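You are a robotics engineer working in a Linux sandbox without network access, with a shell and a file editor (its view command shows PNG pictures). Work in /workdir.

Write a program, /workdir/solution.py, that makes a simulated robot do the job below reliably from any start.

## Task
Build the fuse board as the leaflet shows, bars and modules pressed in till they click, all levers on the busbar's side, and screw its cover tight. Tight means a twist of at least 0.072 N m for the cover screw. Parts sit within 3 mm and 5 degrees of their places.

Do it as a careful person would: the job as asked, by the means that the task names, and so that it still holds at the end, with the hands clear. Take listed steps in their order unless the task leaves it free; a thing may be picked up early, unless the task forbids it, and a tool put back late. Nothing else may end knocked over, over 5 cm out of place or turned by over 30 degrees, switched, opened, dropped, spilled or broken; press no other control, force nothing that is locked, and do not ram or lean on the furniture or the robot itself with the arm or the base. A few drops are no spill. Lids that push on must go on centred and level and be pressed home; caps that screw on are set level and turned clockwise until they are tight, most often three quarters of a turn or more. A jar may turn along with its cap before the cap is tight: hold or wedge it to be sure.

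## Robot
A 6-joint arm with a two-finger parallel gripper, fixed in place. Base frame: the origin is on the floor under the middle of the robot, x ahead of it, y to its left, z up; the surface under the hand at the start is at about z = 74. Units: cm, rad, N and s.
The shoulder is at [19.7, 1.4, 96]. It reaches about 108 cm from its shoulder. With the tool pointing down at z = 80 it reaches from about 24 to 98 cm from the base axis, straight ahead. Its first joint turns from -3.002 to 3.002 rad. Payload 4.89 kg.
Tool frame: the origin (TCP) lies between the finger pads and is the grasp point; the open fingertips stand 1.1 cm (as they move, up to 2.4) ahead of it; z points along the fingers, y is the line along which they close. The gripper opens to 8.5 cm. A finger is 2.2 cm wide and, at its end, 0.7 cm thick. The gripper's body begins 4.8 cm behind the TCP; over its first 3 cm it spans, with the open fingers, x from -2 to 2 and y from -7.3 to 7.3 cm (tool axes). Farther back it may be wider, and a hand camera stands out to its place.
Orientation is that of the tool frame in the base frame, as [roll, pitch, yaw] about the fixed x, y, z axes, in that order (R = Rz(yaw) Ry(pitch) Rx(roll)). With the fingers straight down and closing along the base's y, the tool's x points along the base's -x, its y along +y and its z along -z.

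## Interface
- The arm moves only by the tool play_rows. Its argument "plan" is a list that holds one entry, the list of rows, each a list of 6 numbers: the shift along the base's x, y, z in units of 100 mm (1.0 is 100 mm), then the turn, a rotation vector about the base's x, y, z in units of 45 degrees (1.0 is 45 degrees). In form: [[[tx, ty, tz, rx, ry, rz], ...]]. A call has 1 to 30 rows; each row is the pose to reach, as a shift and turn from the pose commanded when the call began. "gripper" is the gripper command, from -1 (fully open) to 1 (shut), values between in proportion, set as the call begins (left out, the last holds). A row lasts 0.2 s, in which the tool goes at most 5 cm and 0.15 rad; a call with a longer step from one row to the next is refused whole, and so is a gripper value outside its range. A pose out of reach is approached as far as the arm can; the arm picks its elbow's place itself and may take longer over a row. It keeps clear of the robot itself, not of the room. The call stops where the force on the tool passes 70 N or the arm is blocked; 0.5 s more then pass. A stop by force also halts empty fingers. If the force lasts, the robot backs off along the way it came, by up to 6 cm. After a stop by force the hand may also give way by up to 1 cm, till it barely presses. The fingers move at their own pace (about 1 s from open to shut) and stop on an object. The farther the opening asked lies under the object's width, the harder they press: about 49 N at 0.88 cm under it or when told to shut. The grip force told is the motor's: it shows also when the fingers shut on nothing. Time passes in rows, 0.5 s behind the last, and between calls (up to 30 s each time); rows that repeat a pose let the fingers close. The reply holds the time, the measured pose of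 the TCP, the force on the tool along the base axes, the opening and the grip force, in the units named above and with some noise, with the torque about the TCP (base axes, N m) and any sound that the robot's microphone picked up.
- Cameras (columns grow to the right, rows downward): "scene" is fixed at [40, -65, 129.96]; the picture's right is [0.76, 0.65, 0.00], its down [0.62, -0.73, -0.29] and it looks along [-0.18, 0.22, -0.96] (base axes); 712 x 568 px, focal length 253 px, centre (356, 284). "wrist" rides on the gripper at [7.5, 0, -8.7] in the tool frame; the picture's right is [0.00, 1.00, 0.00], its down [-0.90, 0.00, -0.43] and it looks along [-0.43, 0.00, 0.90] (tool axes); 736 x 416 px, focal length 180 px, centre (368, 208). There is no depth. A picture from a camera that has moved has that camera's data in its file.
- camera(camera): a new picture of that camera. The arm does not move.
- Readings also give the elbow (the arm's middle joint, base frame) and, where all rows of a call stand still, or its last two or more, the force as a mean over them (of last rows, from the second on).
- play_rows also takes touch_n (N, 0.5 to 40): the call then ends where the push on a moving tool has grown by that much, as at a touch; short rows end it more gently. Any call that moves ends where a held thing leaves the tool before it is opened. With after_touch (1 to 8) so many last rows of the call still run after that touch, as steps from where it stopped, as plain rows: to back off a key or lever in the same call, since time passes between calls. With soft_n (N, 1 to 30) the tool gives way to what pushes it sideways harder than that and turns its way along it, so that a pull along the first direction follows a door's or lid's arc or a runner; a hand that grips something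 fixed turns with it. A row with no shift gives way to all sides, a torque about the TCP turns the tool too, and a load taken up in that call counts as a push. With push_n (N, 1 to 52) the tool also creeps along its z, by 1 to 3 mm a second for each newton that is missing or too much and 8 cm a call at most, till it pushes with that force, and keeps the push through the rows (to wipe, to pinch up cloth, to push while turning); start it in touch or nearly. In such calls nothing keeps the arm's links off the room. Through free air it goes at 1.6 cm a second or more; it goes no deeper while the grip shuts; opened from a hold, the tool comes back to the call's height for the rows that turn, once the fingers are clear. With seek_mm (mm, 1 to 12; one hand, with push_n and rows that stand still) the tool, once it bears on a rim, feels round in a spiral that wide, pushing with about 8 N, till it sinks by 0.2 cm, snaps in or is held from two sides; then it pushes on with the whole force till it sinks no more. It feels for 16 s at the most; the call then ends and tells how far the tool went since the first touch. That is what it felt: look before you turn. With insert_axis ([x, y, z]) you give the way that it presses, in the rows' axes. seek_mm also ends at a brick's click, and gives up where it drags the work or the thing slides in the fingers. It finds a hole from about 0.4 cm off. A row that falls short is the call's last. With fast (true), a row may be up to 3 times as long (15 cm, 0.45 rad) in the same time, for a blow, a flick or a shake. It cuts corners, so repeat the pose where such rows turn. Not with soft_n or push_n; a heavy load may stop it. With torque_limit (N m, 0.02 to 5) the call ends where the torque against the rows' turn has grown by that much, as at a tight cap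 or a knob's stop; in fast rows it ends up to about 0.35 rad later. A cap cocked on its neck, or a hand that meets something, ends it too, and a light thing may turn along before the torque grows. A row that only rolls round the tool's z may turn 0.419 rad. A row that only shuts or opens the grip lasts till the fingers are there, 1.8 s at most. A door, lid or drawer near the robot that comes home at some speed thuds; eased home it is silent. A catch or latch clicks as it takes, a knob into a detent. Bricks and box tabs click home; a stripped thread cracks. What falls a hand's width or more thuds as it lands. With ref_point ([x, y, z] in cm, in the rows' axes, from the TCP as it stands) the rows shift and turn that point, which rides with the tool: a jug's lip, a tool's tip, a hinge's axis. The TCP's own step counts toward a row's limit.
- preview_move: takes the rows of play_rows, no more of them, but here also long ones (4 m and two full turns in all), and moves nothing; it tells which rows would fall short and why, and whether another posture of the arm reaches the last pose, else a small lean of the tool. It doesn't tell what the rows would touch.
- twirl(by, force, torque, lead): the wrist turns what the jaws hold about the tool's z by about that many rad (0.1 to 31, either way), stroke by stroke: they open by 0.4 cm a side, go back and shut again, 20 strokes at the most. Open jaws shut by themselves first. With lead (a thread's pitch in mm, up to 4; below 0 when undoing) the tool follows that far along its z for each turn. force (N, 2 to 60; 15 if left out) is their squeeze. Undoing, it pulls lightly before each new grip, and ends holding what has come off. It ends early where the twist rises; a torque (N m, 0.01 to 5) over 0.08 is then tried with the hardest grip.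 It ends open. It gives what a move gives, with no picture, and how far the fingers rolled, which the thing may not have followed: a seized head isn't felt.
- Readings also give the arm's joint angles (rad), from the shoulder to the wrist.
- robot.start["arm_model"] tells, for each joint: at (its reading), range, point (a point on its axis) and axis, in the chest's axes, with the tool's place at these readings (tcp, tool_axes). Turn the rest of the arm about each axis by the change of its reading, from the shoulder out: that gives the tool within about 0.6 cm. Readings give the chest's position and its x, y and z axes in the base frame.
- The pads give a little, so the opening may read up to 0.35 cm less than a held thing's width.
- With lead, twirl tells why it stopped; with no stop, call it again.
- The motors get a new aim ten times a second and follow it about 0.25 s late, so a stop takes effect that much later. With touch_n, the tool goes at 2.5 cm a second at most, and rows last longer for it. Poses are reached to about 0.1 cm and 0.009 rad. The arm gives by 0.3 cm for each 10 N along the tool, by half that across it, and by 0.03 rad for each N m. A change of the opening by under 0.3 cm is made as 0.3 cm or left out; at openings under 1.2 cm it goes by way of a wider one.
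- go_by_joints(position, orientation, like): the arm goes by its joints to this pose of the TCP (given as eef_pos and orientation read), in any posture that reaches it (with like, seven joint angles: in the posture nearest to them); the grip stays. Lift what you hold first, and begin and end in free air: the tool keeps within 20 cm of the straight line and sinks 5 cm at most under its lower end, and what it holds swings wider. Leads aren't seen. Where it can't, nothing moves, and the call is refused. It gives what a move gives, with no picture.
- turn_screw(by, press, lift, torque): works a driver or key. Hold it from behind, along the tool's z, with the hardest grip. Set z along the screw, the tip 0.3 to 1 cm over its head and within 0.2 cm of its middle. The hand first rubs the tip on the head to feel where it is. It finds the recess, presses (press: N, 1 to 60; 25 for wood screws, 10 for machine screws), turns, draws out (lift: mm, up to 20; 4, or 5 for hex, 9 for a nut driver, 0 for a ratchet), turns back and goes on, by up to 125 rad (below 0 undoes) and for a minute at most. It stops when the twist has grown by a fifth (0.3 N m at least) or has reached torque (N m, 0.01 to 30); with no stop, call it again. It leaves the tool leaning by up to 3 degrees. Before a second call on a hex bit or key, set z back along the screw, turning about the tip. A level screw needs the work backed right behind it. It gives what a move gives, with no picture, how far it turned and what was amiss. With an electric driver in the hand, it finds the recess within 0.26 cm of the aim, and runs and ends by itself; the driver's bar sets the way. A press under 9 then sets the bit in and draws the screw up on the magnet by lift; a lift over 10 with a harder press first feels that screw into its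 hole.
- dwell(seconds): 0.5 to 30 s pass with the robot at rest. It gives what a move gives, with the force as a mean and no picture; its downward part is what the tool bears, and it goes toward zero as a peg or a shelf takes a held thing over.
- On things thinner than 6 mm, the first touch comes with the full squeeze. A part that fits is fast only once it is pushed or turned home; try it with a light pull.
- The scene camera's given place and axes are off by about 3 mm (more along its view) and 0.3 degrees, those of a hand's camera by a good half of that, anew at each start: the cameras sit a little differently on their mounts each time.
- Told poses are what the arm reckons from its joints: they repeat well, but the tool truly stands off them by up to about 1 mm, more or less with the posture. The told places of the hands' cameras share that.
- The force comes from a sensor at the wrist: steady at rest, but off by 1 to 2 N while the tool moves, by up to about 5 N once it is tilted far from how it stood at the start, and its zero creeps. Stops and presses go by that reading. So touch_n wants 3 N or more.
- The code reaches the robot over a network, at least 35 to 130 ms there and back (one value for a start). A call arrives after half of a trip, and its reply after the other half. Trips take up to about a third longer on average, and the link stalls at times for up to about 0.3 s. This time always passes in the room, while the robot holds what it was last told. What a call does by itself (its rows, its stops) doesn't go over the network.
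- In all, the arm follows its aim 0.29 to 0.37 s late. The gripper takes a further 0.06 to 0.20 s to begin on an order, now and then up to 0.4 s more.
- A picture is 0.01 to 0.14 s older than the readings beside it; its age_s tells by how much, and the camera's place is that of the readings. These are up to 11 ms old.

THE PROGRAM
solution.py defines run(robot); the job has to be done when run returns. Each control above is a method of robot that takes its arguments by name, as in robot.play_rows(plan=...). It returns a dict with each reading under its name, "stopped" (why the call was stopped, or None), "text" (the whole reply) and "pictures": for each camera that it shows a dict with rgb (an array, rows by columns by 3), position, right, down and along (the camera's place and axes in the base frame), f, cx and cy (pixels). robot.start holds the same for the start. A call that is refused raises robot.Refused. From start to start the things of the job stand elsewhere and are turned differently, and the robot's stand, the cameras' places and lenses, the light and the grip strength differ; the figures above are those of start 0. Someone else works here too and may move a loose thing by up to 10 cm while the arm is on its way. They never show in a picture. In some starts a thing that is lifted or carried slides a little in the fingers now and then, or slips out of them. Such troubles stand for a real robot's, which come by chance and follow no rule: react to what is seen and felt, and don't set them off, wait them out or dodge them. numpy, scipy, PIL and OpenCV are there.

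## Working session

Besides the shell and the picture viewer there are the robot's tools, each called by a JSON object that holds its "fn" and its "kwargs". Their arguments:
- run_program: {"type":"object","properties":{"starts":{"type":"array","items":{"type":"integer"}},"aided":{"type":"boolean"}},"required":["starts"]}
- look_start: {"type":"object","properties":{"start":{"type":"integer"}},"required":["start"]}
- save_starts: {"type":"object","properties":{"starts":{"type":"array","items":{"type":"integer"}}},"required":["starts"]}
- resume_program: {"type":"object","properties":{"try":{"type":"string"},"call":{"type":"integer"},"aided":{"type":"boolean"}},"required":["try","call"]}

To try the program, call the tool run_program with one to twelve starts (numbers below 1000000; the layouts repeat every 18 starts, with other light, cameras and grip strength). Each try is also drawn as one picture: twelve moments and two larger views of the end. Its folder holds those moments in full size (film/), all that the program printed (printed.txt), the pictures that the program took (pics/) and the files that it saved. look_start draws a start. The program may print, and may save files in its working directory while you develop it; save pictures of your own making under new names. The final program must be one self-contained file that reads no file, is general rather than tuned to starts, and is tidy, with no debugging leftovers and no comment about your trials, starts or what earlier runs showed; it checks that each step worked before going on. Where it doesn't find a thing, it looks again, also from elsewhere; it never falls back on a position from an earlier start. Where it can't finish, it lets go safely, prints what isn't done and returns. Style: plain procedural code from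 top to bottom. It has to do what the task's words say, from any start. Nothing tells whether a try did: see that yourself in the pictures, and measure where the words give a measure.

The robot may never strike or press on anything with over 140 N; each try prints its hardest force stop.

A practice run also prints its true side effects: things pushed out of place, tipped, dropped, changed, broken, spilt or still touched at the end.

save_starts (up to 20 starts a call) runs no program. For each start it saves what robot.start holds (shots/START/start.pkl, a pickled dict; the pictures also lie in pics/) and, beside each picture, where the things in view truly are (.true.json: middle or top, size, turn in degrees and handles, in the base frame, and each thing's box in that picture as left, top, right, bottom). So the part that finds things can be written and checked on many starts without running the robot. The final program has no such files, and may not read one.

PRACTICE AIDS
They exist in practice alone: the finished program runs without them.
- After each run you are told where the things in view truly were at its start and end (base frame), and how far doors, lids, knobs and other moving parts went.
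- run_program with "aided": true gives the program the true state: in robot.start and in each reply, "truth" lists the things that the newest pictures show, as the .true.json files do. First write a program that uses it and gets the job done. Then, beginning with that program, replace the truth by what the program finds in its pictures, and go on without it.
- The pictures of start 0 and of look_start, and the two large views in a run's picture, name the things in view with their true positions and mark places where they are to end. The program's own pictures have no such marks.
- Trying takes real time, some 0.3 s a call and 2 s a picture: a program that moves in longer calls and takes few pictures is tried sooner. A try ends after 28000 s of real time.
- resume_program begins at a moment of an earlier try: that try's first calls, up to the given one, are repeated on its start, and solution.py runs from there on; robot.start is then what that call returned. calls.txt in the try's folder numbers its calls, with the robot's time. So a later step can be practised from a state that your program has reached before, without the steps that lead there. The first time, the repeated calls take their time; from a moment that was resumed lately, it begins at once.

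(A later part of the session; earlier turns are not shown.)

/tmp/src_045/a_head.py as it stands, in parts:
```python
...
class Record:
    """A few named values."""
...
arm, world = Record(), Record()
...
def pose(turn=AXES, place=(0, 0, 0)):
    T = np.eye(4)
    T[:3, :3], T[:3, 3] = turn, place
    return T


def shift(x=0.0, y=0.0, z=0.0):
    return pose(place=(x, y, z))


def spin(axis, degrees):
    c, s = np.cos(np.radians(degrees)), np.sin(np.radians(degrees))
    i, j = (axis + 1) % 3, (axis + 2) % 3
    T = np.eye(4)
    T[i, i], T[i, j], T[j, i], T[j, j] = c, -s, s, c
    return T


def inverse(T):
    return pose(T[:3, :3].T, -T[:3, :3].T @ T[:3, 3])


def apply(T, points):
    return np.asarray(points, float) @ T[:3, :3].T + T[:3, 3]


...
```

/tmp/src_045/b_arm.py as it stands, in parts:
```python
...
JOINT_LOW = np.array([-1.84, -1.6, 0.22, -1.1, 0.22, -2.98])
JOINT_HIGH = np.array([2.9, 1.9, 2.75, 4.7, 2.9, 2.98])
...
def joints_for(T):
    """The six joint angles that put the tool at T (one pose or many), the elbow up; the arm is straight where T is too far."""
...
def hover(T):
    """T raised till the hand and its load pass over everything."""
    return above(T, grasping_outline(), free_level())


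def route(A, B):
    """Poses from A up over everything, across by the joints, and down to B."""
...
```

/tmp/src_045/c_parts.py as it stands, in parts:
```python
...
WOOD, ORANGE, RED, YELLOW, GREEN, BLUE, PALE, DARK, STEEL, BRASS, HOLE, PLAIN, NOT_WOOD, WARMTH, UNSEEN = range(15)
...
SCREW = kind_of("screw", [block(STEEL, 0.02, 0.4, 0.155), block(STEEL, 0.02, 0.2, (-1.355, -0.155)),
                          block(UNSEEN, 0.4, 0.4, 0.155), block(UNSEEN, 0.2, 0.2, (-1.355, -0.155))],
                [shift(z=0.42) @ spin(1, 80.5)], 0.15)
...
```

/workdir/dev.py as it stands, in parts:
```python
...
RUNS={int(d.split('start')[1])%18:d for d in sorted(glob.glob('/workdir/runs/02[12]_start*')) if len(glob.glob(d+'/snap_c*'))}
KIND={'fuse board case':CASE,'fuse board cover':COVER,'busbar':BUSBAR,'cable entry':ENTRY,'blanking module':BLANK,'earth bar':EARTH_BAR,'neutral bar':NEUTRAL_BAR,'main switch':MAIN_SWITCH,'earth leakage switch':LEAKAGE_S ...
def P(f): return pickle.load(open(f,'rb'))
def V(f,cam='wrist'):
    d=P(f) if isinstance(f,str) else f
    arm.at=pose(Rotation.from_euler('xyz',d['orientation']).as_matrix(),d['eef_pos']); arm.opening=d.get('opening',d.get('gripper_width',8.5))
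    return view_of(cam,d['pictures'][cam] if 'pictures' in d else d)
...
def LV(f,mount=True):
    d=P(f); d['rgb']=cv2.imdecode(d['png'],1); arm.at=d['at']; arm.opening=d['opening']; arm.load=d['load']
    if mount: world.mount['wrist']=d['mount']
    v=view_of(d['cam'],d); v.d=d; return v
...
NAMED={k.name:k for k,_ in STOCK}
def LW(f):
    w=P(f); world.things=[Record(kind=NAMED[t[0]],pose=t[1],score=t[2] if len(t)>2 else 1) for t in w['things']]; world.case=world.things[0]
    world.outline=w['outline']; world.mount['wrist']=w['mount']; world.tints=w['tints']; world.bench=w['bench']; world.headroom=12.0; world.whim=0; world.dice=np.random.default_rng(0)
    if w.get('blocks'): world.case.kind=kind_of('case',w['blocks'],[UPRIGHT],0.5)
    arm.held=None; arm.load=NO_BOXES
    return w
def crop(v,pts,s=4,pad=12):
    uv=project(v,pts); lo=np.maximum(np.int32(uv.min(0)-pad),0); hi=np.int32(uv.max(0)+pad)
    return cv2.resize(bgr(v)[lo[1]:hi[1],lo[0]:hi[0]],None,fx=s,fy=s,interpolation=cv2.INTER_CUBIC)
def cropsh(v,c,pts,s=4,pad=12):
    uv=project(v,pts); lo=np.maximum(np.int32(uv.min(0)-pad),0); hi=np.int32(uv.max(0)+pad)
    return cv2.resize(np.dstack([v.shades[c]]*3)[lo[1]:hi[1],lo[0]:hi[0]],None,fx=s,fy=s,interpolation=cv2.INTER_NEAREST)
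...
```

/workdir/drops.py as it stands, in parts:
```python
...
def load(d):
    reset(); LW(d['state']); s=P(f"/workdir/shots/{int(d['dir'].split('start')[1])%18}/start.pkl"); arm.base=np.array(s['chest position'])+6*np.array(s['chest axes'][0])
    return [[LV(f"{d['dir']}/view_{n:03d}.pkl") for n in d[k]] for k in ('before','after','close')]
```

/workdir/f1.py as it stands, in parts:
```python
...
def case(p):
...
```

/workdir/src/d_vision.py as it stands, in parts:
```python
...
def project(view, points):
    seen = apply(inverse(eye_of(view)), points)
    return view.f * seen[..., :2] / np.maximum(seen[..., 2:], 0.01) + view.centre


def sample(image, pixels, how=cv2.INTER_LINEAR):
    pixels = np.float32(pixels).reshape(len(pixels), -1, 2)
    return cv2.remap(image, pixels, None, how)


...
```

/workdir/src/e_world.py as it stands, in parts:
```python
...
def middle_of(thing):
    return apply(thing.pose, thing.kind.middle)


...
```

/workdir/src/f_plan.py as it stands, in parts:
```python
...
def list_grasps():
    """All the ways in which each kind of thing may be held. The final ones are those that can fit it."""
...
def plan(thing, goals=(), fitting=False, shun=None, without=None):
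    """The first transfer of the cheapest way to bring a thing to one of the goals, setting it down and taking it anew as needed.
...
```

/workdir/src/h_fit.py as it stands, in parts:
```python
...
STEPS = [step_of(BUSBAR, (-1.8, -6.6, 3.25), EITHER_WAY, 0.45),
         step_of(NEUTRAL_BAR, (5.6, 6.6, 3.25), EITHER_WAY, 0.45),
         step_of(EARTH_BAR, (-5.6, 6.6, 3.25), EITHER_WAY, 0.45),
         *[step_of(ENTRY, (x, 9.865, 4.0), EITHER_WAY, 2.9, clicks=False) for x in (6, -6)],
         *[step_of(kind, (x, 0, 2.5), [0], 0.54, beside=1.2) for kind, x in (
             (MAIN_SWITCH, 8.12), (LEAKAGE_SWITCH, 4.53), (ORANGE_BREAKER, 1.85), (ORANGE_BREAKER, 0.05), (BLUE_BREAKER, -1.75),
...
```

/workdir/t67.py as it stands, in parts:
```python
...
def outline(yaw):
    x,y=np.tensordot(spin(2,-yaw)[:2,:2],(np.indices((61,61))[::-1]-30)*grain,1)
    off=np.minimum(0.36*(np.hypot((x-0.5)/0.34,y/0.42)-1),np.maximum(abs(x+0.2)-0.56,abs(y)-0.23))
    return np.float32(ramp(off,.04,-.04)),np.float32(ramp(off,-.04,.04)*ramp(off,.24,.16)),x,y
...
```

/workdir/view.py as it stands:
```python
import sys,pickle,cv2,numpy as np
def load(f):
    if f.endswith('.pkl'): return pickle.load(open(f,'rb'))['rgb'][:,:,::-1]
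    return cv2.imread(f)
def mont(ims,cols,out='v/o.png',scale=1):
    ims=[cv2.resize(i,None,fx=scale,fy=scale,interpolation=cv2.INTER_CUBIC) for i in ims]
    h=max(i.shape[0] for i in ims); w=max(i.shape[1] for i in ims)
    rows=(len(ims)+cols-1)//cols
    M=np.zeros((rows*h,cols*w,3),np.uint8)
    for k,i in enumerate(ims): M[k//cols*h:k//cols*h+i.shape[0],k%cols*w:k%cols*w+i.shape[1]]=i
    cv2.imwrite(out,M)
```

```bash
cd /workdir && grep "find screw \|confirm screw \|seek_every\|survey" runs/046_start129/log.txt | sed 's/  */ /g; s/up \[.*//' | awk '$1<200 || ($1>1500 && $1<1605 && /find/)' | cut -c1-260; cat > t71.py <<'EOF'
from dev import *
dr='runs/046_start129'; st=sorted(glob.glob(dr+'/state_0*'))[0]; w=LW(st); print(world.outline.round(1),[(t.kind.name,middle_of(t).round(1)) for t in world.things if t.kind is SCREW])
ims=[]
for p,ns in (((95,-2.5,74.3),range(1,15)),((95,-2.5,74.3),range(223,267))):
    p=np.array(p); V=[]
    for n in ns:
        d=P(f'{dr}/view_{n:03d}.pkl')
        if np.linalg.norm(d['position'][:2]-p[:2])<35 and d['cam']=='wrist': world.tints=d['tints']; V.append(LV(f'{dr}/view_{n:03d}.pkl')); V[-1].n=n
    box=p+np.array([[-6,-6,0],[6,6,0],[6,-6,0],[-6,6,0]])
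    for v in sorted(V,key=lambda v:-sample(v.weight,project(v,p[None]))[0,0])[:2]:
        print(v.n,v.d['position'].round(),sample(v.weight,project(v,p[None]))[0,0]); ims+=[cv2.resize(i,(200,200)) for i in (crop(v,box,3,2),cropsh(v,STEEL,box,3,2))]
mont(ims,8)
EOF
python t71.py
```

```text
 32 find screw stand [(0.65, [81.4, -9.9])]
 32 find screw [(0.27, [28.5, -59.8]), (0.18, [77.7, -13.3])]
 40 confirm screw False view 18 [ 28.51 -59.77 74.42] yaw 69.7 
 40 find screw [(0.27, [28.5, -59.8]), (0.14, [76.9, -13.1]), (0.14, [61.0, -65.7]), (0.1, [30.3, -97.7]), (0.1, [69.1, -13.1]), (0.09, [67.2, -13.5]), (0.08, [31.7, -99.6]), (0.07, [65.4, -16.2])]
 42 confirm screw False view 19 [ 28.51 -59.77 74.42] yaw 69.7 
 44 confirm screw False view 20 [ 28.51 -59.77 74.42] yaw 69.7 
 46 confirm screw False view 21 [ 28.51 -59.77 74.42] yaw 69.7 
 49 confirm screw False view 22 [ 28.51 -59.77 74.42] yaw 69.7 
 52 confirm screw False view 23 [ 28.51 -59.77 74.42] yaw 69.7 
 54 confirm screw False view 24 [ 28.51 -59.77 74.42] yaw 69.7 
 57 confirm screw False view 25 [ 28.51 -59.77 74.42] yaw 69.7 
 60 confirm screw False view 26 [ 28.51 -59.77 74.42] yaw 69.7 
 62 confirm screw False view 27 [ 77.69 -13.26 74.42] yaw 71.4 
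 62 find screw [(0.27, [28.5, -59.8]), (0.18, [77.7, -13.3]), (0.14, [61.0, -65.7]), (0.1, [30.3, -97.7]), (0.1, [69.1, -13.1]), (0.09, [67.2, -13.5]), (0.08, [31.7, -99.6]), (0.07, [65.4, -16.2])]
 64 confirm screw False view 28 [ 77.69 -13.26 74.42] yaw 71.4 
 66 confirm screw False view 29 [ 77.69 -13.26 74.42] yaw 71.4 
 68 confirm screw False view 30 [ 77.69 -13.26 74.42] yaw 71.4 
 71 confirm screw False view 31 [ 77.69 -13.26 74.42] yaw 71.4 
 74 confirm screw False view 32 [ 77.69 -13.26 74.42] yaw 71.4 
 76 confirm screw False view 33 [ 77.69 -13.26 74.42] yaw 71.4 
 79 confirm screw True view 34 [ 33.32 -100.21 74.42] yaw -52.0 
 98 find screw [(0.28, [27.9, -61.2]), (0.27, [60.9, -65.7]), (0.21, [93.1, -5.0]), (0.12, [30.3, -98.2]), (0.12, [76.8, -14.1]), (0.11, [17.6, -75.9]), (0.09, [96.1, -0.8]), (0.09, [90.2, 4.1])]
 100 confirm screw False view 45 [0. 0. 0.] yaw 0.0 
 102 confirm screw False view 46 [0. 0. 0.] yaw 0.0 
 106 confirm screw True view 47 [93.4 -5.07 74.42] yaw -116.0 
 106 seek_everywhere screw True
 106 survey DONE t 308 real 402 cpu 59 mem 310
1515 find screw [(0.31, [28.4, -59.7]), (0.31, [61.0, -65.7]), (0.21, [27.3, -72.7]), (0.17, [74.6, -15.4]), (0.17, [48.7, -55.4]), (0.14, [17.1, -75.5]), (0.14, [48.5, -59.3]), (0.14, [19.2, -78.2])]
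1583 find screw [(0.21, [28.3, -59.7]), (0.16, [16.9, -76.1]), (0.16, [27.0, -71.4]), (0.14, [61.0, -65.6]), (0.13, [26.9, -94.6]), (0.11, [18.9, -77.8]), (0.1, [28.8, -73.1]), (0.09, [16.9, -75.9])]
[[   8.1  -74.2]
 [  57.6 -123.7]
 [ 142.5  -38.9]
 [  93.    10.6]] [('screw', array([ 33. , -99.7,  74.3])), ('screw', array([93.7, -4.5, 74.3]))]
14 [ 88.  -2. 108.] 0.8229872
13 [ 85. -23. 108.] 0.2999791
265 [96. -7. 98.] 1.6601839
266 [96.  7. 98.] 1.1151615
```

View /workdir/v/o.png

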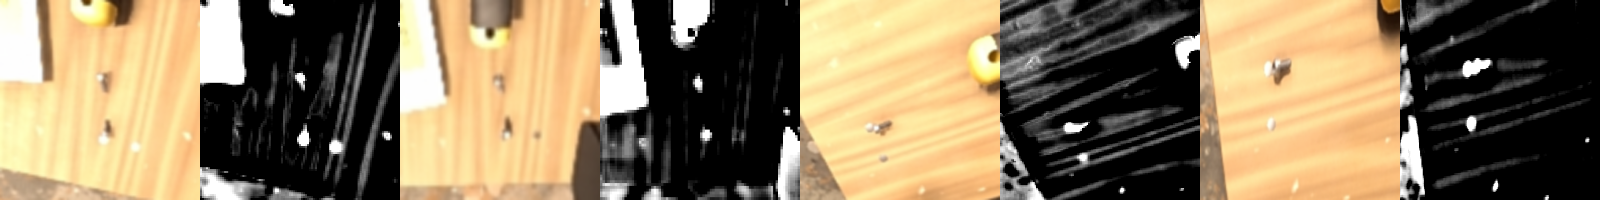

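```bash
cd /workdir && cat > t72.py <<'EOF'
from dev import *
for dr in sorted(glob.glob('runs/04[2-6]_*')):
    last=None
    for f in sorted(glob.glob(dr+'/view_*')):
        d=P(f); q=[q for q in d['truth'] or [] if q['name']=='fuse board case']
        if q:
            c=np.array(q[0]['centre'])
            if last is not None and np.linalg.norm(c-last[0])>0.6: print(dr[-12:],last[1],f[-7:-4],(c-last[0]).round(1),q[0]['yaw']-last[2],d['at'][:3,3].round())
            last=(c,f[-7:-4],q[0]['yaw'])
EOF
python t72.py; ./lg 046_start129 1601 1632 200
```

```text
045_start112 112 113 [ 0.6 -1.   0. ] -1.0 [ 42. -58.  93.]
045_start117 335 336 [ 0.5 -0.5  0. ] 1.0 [ 60. -45.  96.]
046_start129 090 091 [-1.1 -0.8  0. ] 2.0 [ 66. -23.  90.]
046_start129 277 278 [-1.3 -0.8  0. ] 1.0 [ 94. -37.  96.]
1601 confirm screw False view 274 [ 33.32 -100.21 74.42] yaw -52.0 up [-0.99 0. 0.17] 
1601 seek_everywhere screw False
1607 any 3 screw bench 2 score 0.67 [-38.7 16.6 0.7] tilt 154 err [ 21.84 -14.51 -0.78] tyaw -135.0 tilt 0
1610 confirm screw False view 277 [106.5 -29.97 74.18] yaw -172.5 up [-0.44 -0. -0.9 ] err [ 21.84 -14.51 -0.78] tyaw -135.0 tilt 0
1610 find_again screw True astray True [-38.7 16.6 0.7] tilt 154
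1615 touch 0.57 over aim; z 2.61 F [ 1.1 0.9 -0.1]
1618 nudge screw cost 7.3 by [ 4. -0.]
1618 rescue screw done astray True
1631 album 4 True [0.16, 0.61] view 283 moved [-0.03 0.55] 0.6 err [ 1.24 1.32 -0. ] tyaw -134.0 tilt 0
```

```bash
cd /workdir && n=$(grep -n "view 90 \|view 89 " runs/046_start129/log.txt | head -1 | cut -d: -f1); tail -n +$((n-3)) runs/046_start129/log.txt | sed 's/  */ /g' | head -62 | cut -c1-140
```

```text
 358 confirm cable entry True view 88 [ 66.38 -22.52 74. ] yaw 52.7 up [0. 0. 1.] err [ 0.08 -0.02 0. ] tyaw 52.0 tilt 0
 358 neighbours [0.77, 0.57] 
 358 plan cable entry last True w 1.38 back [0. 0. 1.] open 3.0/3.0 to [ 70.75 -56.47 78. ] yaw -137.2 up [0. 0. 1.] q [-0.9 1.1 0.8 1.8 1.6
 361 refit cable entry True 0.78 view 89 moved [-0.02 -0.03] 0.6 err [ 0.06 -0.06 0. ] tyaw 52.0 tilt 0
 368 pick cable entry w 1.4 grip 21.3
 371 grip [0.61, 0.64] view 90 changed [-0.02 0.09 0. ] 0.0 err [ 0.06 -0.03 -0.1 ] tyaw -137.0 tilt 0
 371 refit case True 0.59 view 90 moved [0.03 0.01] 0.0 err [0.07 0.05 0. ] tyaw -137.0 tilt 0
 375 tap 2.25 at [6.04 9.93 6.25] F [-0.2 -0.8 1.1]
 382 press False z 10.30
 387 tap 2.57 at [5.85 9.69 6.57] F [ 0.1 -0.2 1.3]
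 394 press False z 10.51
 399 tap 3.20 at [ 5.97 10.09 7.2 ] F [-0.6 0.4 0.8]
 403 tap 3.26 at [5.98 9.88 7.26] F [ 2.8 -2.9 2.2]
 407 tap 2.71 at [ 6.12 10.09 6.71] F [ 0.7 -0.8 1.6]
 419 press False z 9.75
 424 tap 2.97 at [5.92 9.84 6.97] F [-1.8 -2.1 1.7]
 428 tap 2.22 at [6.16 9.94 6.22] F [ 0.4 -0.7 1.3]
 438 press False z 9.77
 443 tap 2.90 at [5.98 9.77 6.9 ] F [ 1.8 -4. 0.3]
 448 tap 3.31 at [5.94 9.91 7.31] F [0. 0.3 1.4]
 452 tap 3.01 at [5.77 9.72 7.01] F [ 0.2 -0.6 1.9]
 456 tap 3.34 at [5.8 9.92 7.34] F [-0.1 0.7 1.8]
 459 tap 2.63 at [6.22 9.85 6.63] F [ 1. -0.9 1. ]
 470 press False z 9.82
 475 tap 2.65 at [ 6.15 10.07 6.65] F [-4.9 4.6 2.5]
 487 press False z 9.75
 492 tap 2.94 at [5.9 9.66 6.94] F [ 0.3 -1.1 2.1]
 497 tap 3.37 at [ 5.81 10.17 7.37] F [-4.4 3.5 3.1]
 501 tap 3.47 at [6.07 9.62 7.47] F [ 0.5 -0.3 1.5]
 504 tap 2.72 at [ 6.14 10.03 6.72] F [ 0.6 -0.9 1.6]
 517 press False z 9.71
 522 tap 2.10 at [ 5.84 10.05 6.1 ] F [-1.1 -2.6 -3.2]
 529 press False z 10.19
 534 tap 2.77 at [6.21 9.95 6.77] F [ 2.8 -2.9 1.4]
 542 press False z 10.71
 547 tap 2.88 at [5.89 9.57 6.88] F [ 1.2 -0.7 1.1]
 560 press False z 9.61
 564 tap 2.70 at [ 5.9 10.27 6.7 ] F [-2.1 2.5 1.4]
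 576 press False z 9.73
 581 tap 2.88 at [6.07 9.64 6.88] F [0.2 0. 1. ]
 594 press False z 9.66
 598 tap 2.76 at [ 6.03 10.2 6.76] F [-2. 1.4 0.9]
 610 press False z 9.76
 615 tap 2.98 at [5.74 9.84 6.98] F [-0.1 -0.6 0.9]
 619 tap 3.31 at [ 5.75 10.05 7.31] F [-2.3 1.9 2.1]
 622 tap 3.15 at [6.23 9.83 7.15] F [ 1.1 -1.4 1.6]
 625 tap 3.24 at [ 6.18 10.02 7.24] F [-1.9 1.8 1.4]
 628 tap 2.98 at [5.63 9.82 6.98] F [ 0.7 -0.8 1.6]
 631 tap 3.18 at [5.63 9.98 7.18] F [ 0.2 -0.4 0.6]
 634 tap 2.81 at [6.32 9.94 6.81] F [ 0.6 -0.4 1.9]
 642 press False z 10.69
 645 tap 2.61 at [ 6.32 10. 6.61] F [ 0.2 -0.1 0.1]
 652 press False z 10.68
 653 seat TROUBLE the cable entry did not go into its place
 653 install TROUBLE the cable entry did not go into its place
 657 grip [0.45, 0.81] view 91 changed [-0.99 -0.13 0.04] 6.5 err [ 0.14 0.15 -0.2 ] tyaw 52.0 tilt 7
 661 touch 0.34 over aim; z 3.99 F [ 0.1 -0.7 1.4]
 666 put done
 667 recover done
 669 refit case True 0.65 view 92 moved [-1.12 -0.85] 2.7 err [ 0.04 -0. 0. ] tyaw -135.0 tilt 0
 671 find cable entry [(0.68, [66.3, -22.6])]
 671 confirm cable entry True view 93 [ 66.29 -22.6 74. ] yaw -126.3 up [0. 0. 1.] err [ 0.09 -0. 0. ] tyaw 52.0 tilt 0
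```

```bash
cd /workdir && for f in runs/04[56]_*/log.txt; do echo -n "${f:14:3}: "; awk '/pick cable entry/{on=1; s=""} on&&/ tap /{n++; if(n<5) s=s" t"$3} on&&/ press /{if(n<5) s=s" p"$5} on&&/ put done/{on=0} on&&/seat /{printf "%s (%d) %s |", s, n, $6; on=0; n=0}' $f; echo; done
```

```text
108:  t0.03 p8.03 (1) 0.03 | t0.02 p8.05 (1) 0.02 |
109: 
110:  t-0.03 p8.04 (1) -0.03 | t-0.02 p8.06 (1) -0.02 |
111:  t0.01 p8.05 (1) 0.01 | t3.01 t2.78 p10.01 t2.82 t3.01 (31) entry | t1.03 p8.19 (1) 0.11 |
112:  t-0.01 p8.03 (1) -0.01 | t-0.00 p8.03 (1) -0.01 |
113:  t0.01 p8.06 (1) 0.00 | t0.01 p8.05 (1) 0.01 |
114:  t0.03 p8.04 (1) 0.03 | t0.04 p8.06 (1) 0.04 |
115:  t2.12 p9.28 t0.00 p8.08 (2) 0.00 | t2.74 p9.94 t0.00 p8.04 (2) 0.00 |
116:  t0.01 p8.09 (1) 0.01 | t0.01 p8.05 (1) 0.01 |
117:  t-0.04 p8.09 (1) -0.03 | t-0.01 p8.03 (1) -0.01 |
118: 
119:  t2.33 p9.49 t2.91 t2.76 p9.93 t2.78 p9.98 (31) entry | t2.99 t3.06 t2.99 t2.83 (7) 0.00 | t1.88 p9.01 t2.39 p9.57 t0.00 p8.04 (3) -0.01 |
120:  t0.01 p8.07 (1) 0.01 | t-0.00 p8.08 (1) -0.01 |
121:  t-0.00 p8.10 (1) -0.00 | t-0.01 p7.99 (1) -0.03 |
122:  t0.01 p8.06 (1) -0.00 | t-0.01 p8.02 (1) -0.01 |
123:  t0.37 p8.45 t0.34 p8.42 (2) 0.34 | t0.01 p8.09 (1) 0.00 |
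124:  t0.01 p8.11 (1) -0.00 | t2.53 p11.10 t2.55 p11.11 t2.41 p8.11 (3) -0.46 |
125:  t-0.01 p8.06 (1) -0.01 | t0.02 p8.05 (1) 0.02 |
127:  t2.71 p8.02 (1) 0.00 | t0.00 p8.08 (1) 0.01 |
129:  t2.25 p10.30 t2.57 p10.51 t3.20 t3.26 (31) entry | t0.03 p8.08 (1) 0.03 | t2.84 p8.07 (1) 0.04 |
131:  t0.00 p8.05 (1) 0.00 | t0.27 p8.34 (1) 0.27 |
133:  t0.01 p8.07 (1) -0.00 | t-0.01 p8.07 (1) -0.01 |
```

```bash
cd /workdir && cat > t73.py <<'EOF'
from dev import *
SITES={}
for s in STEPS: SITES.setdefault(s.kind.name,[]).append(apply(s.site,s.kind.middle))
def report(dr):
    last={}
    for f in sorted(glob.glob(dr+'/view_*')):
        d=P(f); tr=d['truth'] or []; q=[q for q in tr if q['name']=='fuse board case']
        if not q: continue
        C=shift(*q[0]['centre'][:2],74)@spin(2,q[0]['yaw'])
        for t in tr:
            n={'fuse board cover':'cover'}.get(t['name'],t['name'])
            for k,s in enumerate(SITES.get(n,[])):
                e=apply(inverse(C),t['centre'])-s
                if np.linalg.norm(e)<0.85: last[n,k]=(e,t['tilt'],(t['yaw']-q[0]['yaw']+90)%180-90)
    print(dr[-3:],len(last),[(n,k,e.round(2).tolist(),t,y) for (n,k),(e,t,y) in last.items() if np.linalg.norm(e)>.2 or t>2 or abs(y)>2])
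for a in sys.argv[1:]:
    for dr in sorted(glob.glob('runs/'+a)): report(dr)
EOF
python t73.py '04[56]_*'
```

```text
108 12 [('busbar', 0, [0.02, 0.23, -0.05], 0, 0.0), ('cable entry', 1, [0.21, 0.03, 0.0], 0, 0.0)]
109 0 []
110 15 []
111 8 [('cable entry', 0, [-0.21, -0.0, 0.0], 0, 1.0), ('cable entry', 1, [-0.17, -0.13, 0.0], 0, 1.0)]
112 9 []
113 10 []
114 15 [('busbar', 0, [-0.02, 0.22, -0.05], 0, 0.0)]
115 7 [('busbar', 0, [-0.01, 0.2, -0.05], 0, 0.0)]
116 12 [('busbar', 0, [0.08, 0.21, -0.05], 0, 0.0)]
117 12 [('busbar', 0, [-0.45, 0.22, 0.25], 2, 1.0)]
118 1 []
119 5 [('busbar', 0, [-0.04, 0.24, -0.05], 0, 0.0)]
120 15 []
121 15 []
122 15 [('busbar', 0, [-0.07, 0.2, -0.05], 0, 0.0)]
123 15 []
124 15 []
125 15 [('busbar', 0, [-0.01, 0.25, -0.05], 0, 0.0)]
127 15 []
129 15 [('busbar', 0, [0.1, 0.24, -0.05], 0, 0.0)]
131 15 [('busbar', 0, [0.07, 0.2, -0.05], 0, 0.0)]
133 15 [('busbar', 0, [-0.01, 0.2, -0.05], 0, 0.0)]
```

```bash
cd /workdir && sed "s/if np.linalg.norm(e)>.2 or t>2 or abs(y)>2/if n=='busbar'/; s/(t\['yaw'\]-q\[0\]\['yaw'\]+90)%180-90/(t['yaw']-q[0]['yaw']+90)%360-90/" t73.py > t74.py; python t74.py '046_*'; for f in runs/046_*/log.txt; do awk '/ tap /{s=s" "$3$5$6$7$8} /seat busbar/{print s, $0; exit}' $f | sed 's/  */ /g' | cut -c1-220; done
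```

```text
120 15 [('busbar', 0, [0.05, 0.18, -0.05], 0, 180.0)]
121 15 [('busbar', 0, [-0.03, 0.11, -0.05], 0, 0.0)]
122 15 [('busbar', 0, [-0.07, 0.2, -0.05], 0, 180.0)]
123 15 [('busbar', 0, [0.02, 0.15, -0.05], 0, 180.0)]
124 15 [('busbar', 0, [-0.05, 0.18, -0.05], 0, 180.0)]
125 15 [('busbar', 0, [-0.01, 0.25, -0.05], 0, 0.0)]
127 15 [('busbar', 0, [0.06, 0.15, -0.05], 0, 180.0)]
129 15 [('busbar', 0, [0.1, 0.24, -0.05], 0, 180.0)]
131 15 [('busbar', 0, [0.07, 0.2, -0.05], 0, 0.0)]
133 15 [('busbar', 0, [-0.01, 0.2, -0.05], 0, 180.0)]
 0.63[-1.8-6.093.88]F 0.46[-1.81-6.553.72]F 0.61[-1.89-6.673.86]F 0.27[-1.82-6.433.53]F 112 seat busbar h 0.12 off [0.03 0.19]
 0.53[-1.77-6.063.78]F 0.20[-1.79-6.453.45]F 125 seat busbar h 0.02 off [0. 0.19]
 0.58[-1.78-6.143.83]F 0.32[-1.82-6.473.57]F 110 seat busbar h 0.07 off [-0.02 0.19]
 0.49[-1.78-6.123.74]F 0.47[-1.77-6.623.72]F 0.47[-1.86-6.713.72]F 0.20[-1.8-6.43.45]F 115 seat busbar h -0.02 off [0. 0.19]
 0.64[-1.8-6.113.89]F 0.26[-1.78-6.493.51]F 111 seat busbar h 0.12 off [0.03 0.12]
 0.47[-1.82-6.143.72]F 0.29[-1.83-6.463.54]F 132 seat busbar h -0.02 off [-0.04 0.16]
 0.36[-1.88-6.173.61]F 0.26[-1.8-6.423.51]F 0.47[-1.93-6.733.72]F 0.13[-1.85-6.413.38]F 114 seat busbar h -0.05 off [-0.04 0.19]
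 0.38[-1.79-6.063.63]F 0.11[-1.86-6.463.36]F 191 seat busbar h -0.10 off [-0.05 0.15]
 0.60[-1.81-6.123.85]F 0.44[-1.67-6.463.69]F 0.59[-1.83-6.683.84]F 0.42[-1.72-6.43.67]F 0.38[-1.65-6.483.63]F 138 seat busbar h 0.09 off [0.12 0.15]
 0.52[-1.87-6.143.77]F 0.37[-1.75-6.473.62]F 0.50[-1.83-6.633.75]F 0.15[-1.78-6.433.4] 114 seat busbar h 0.02 off [0.02 0.21]
```

```bash
cd /workdir && cat > t75.py <<'EOF'
from dev import *
dr='runs/046_start122'; LW(sorted(glob.glob(dr+'/state_0*'))[-1]); s=P(f"shots/{122%18}/start.pkl"); arm.base=np.array(s['chest position'])+6*np.array(s['chest axes'][0])
list_grasps(); d=P(dr+'/view_166.pkl'); world.things=[Record(kind=NAMED[n],pose=T) for n,T in P(dr+'/view_167.pkl')['things'] if n!='case']+[world.case]; arm.opening=8.5; arm.aim=arm.at=d['at']
th=[t for t in world.things if t.kind is SCREW][0]; st=STEPS[-1]
tr=plan(th,[world.case.pose@st.site@spin(2,a) for a in st.turns],True); T=th.pose@tr.grasp.pose; H=hover(T)
np.set_printoptions(suppress=True,precision=2,linewidth=150); print(H,joints_for(T),joints_for(H),JOINT_LOW,JOINT_HIGH)
R=route(arm.aim,H); print(len(R)); 
for S in R[-12:]: print(S[:3,3],joints_for(S))
EOF
python t75.py; grep "out of reach\|None \[\]" runs/046_start122/log.txt | grep " \. " | cut -c1-80; python - <<'EOF'
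import pickle; s=pickle.load(open('/workdir/shots/14/start.pkl','rb')); print([(j['at'],j['range']) for j in s['arm_model']['joints']] if 'joints' in s['arm_model'] else s['arm_model'])
EOF
```

```text
[[ 0.25 -0.83  0.5  75.44]
 [-0.36 -0.56 -0.75 13.8 ]
 [ 0.9   0.   -0.44 87.47]
 [ 0.    0.    0.    1.  ]] [ 0.3   1.07  1.59  3.19  2.61 -2.17] [ 0.3   0.85  1.65  3.02  2.61 -2.17] [-1.84 -1.6   0.22 -1.1   0.22 -2.98] [2.9  1.9  2.75 4.7  2.9  2.98]
33
[83.44  7.08 89.46] [ 0.09  0.76  1.38  2.45  2.16 -1.31]
[82.92  7.86 89.42] [ 0.12  0.76  1.41  2.5   2.21 -1.41]
[82.32  8.63 89.34] [ 0.14  0.76  1.44  2.56  2.26 -1.5 ]
[81.62  9.41 89.2 ] [ 0.16  0.77  1.47  2.62  2.31 -1.6 ]
[80.83 10.18 89.02] [ 0.19  0.78  1.5   2.69  2.36 -1.7 ]
[79.95 10.94 88.79] [ 0.21  0.79  1.53  2.75  2.41 -1.79]
[78.97 11.69 88.51] [ 0.23  0.8   1.56  2.82  2.46 -1.89]
[77.89 12.42 88.2 ] [ 0.26  0.81  1.59  2.89  2.51 -1.98]
[76.72 13.12 87.85] [ 0.28  0.83  1.62  2.95  2.56 -2.08]
[75.44 13.8  87.47] [ 0.3   0.85  1.65  3.02  2.61 -2.17]
[75.44 13.8  87.47] [ 0.3   0.85  1.65  3.02  2.61 -2.17]
[75.44 13.8  87.47] [ 0.3   0.85  1.65  3.02  2.61 -2.17]
 980         . [76.43 13.27 87.71] F [3.6 2.6 0.3] w 8.48 None []
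1006         . [77.41 12.35 88.01] F [3.6 2.  0.9] w 8.53 None []
1031         . [77.04 12.48 88.15] F [3.7 2.1 0.9] w 8.53 None []
1056         . [77.12 12.24 88.22] F [3.5 1.7 0.7] w 8.53 None []
1075         . [76.9  13.52 88.03] F [3.4 1.9 0.5] w 8.48 None []
1093         . [77.26 13.72 88.2 ] F [3.6 2.4 1.2] w 8.48 None []
1111         . [76.98 13.56 88.15] F [3.9 2.4 0.4] w 8.53 None []
{'at': [-1.32383, -0.25307, 0.0, 2.08026, 1.82631, 1.57097, -1.32104], 'range': [[-2.96706, 2.96706], [-1.65806, 1.95477], [0.0, 0.0], [0.03491, 2.86234], [-1.15192, 4.76475], [-2.96706, 2.96706], [-3.05433, 3.05433]], 'point': [[6.0, 0.0, 0.0], [19.38, 3.37, 0.0], [19.38, 3.37, 0.0], [4.08, 10.49, 41.15], [13.35, -26.28, 31.21], [25.66, -23.17, 31.21], [28.1, -32.86, 21.2]], 'axis': [[0.0, 0.0, 1.0], [0.9697, 0.2444, 0.0], [0.0, 0.0, 0.0], [0.9697, 0.2444, 0.0], [-0.9697, -0.2444, 0.0], [-0.2444, 0.9697, 0.0008], [-0.0003, 0.0008, -1.0]], 'slides': [False, False, False, False, False, False, False], 'tcp': [28.1, -32.85, 6.99], 'tool_axes': [[-1.0, 0.0029, 0.0003], [0.0029, 1.0, 0.0008], [-0.0003, 0.0008, -1.0]]}
```

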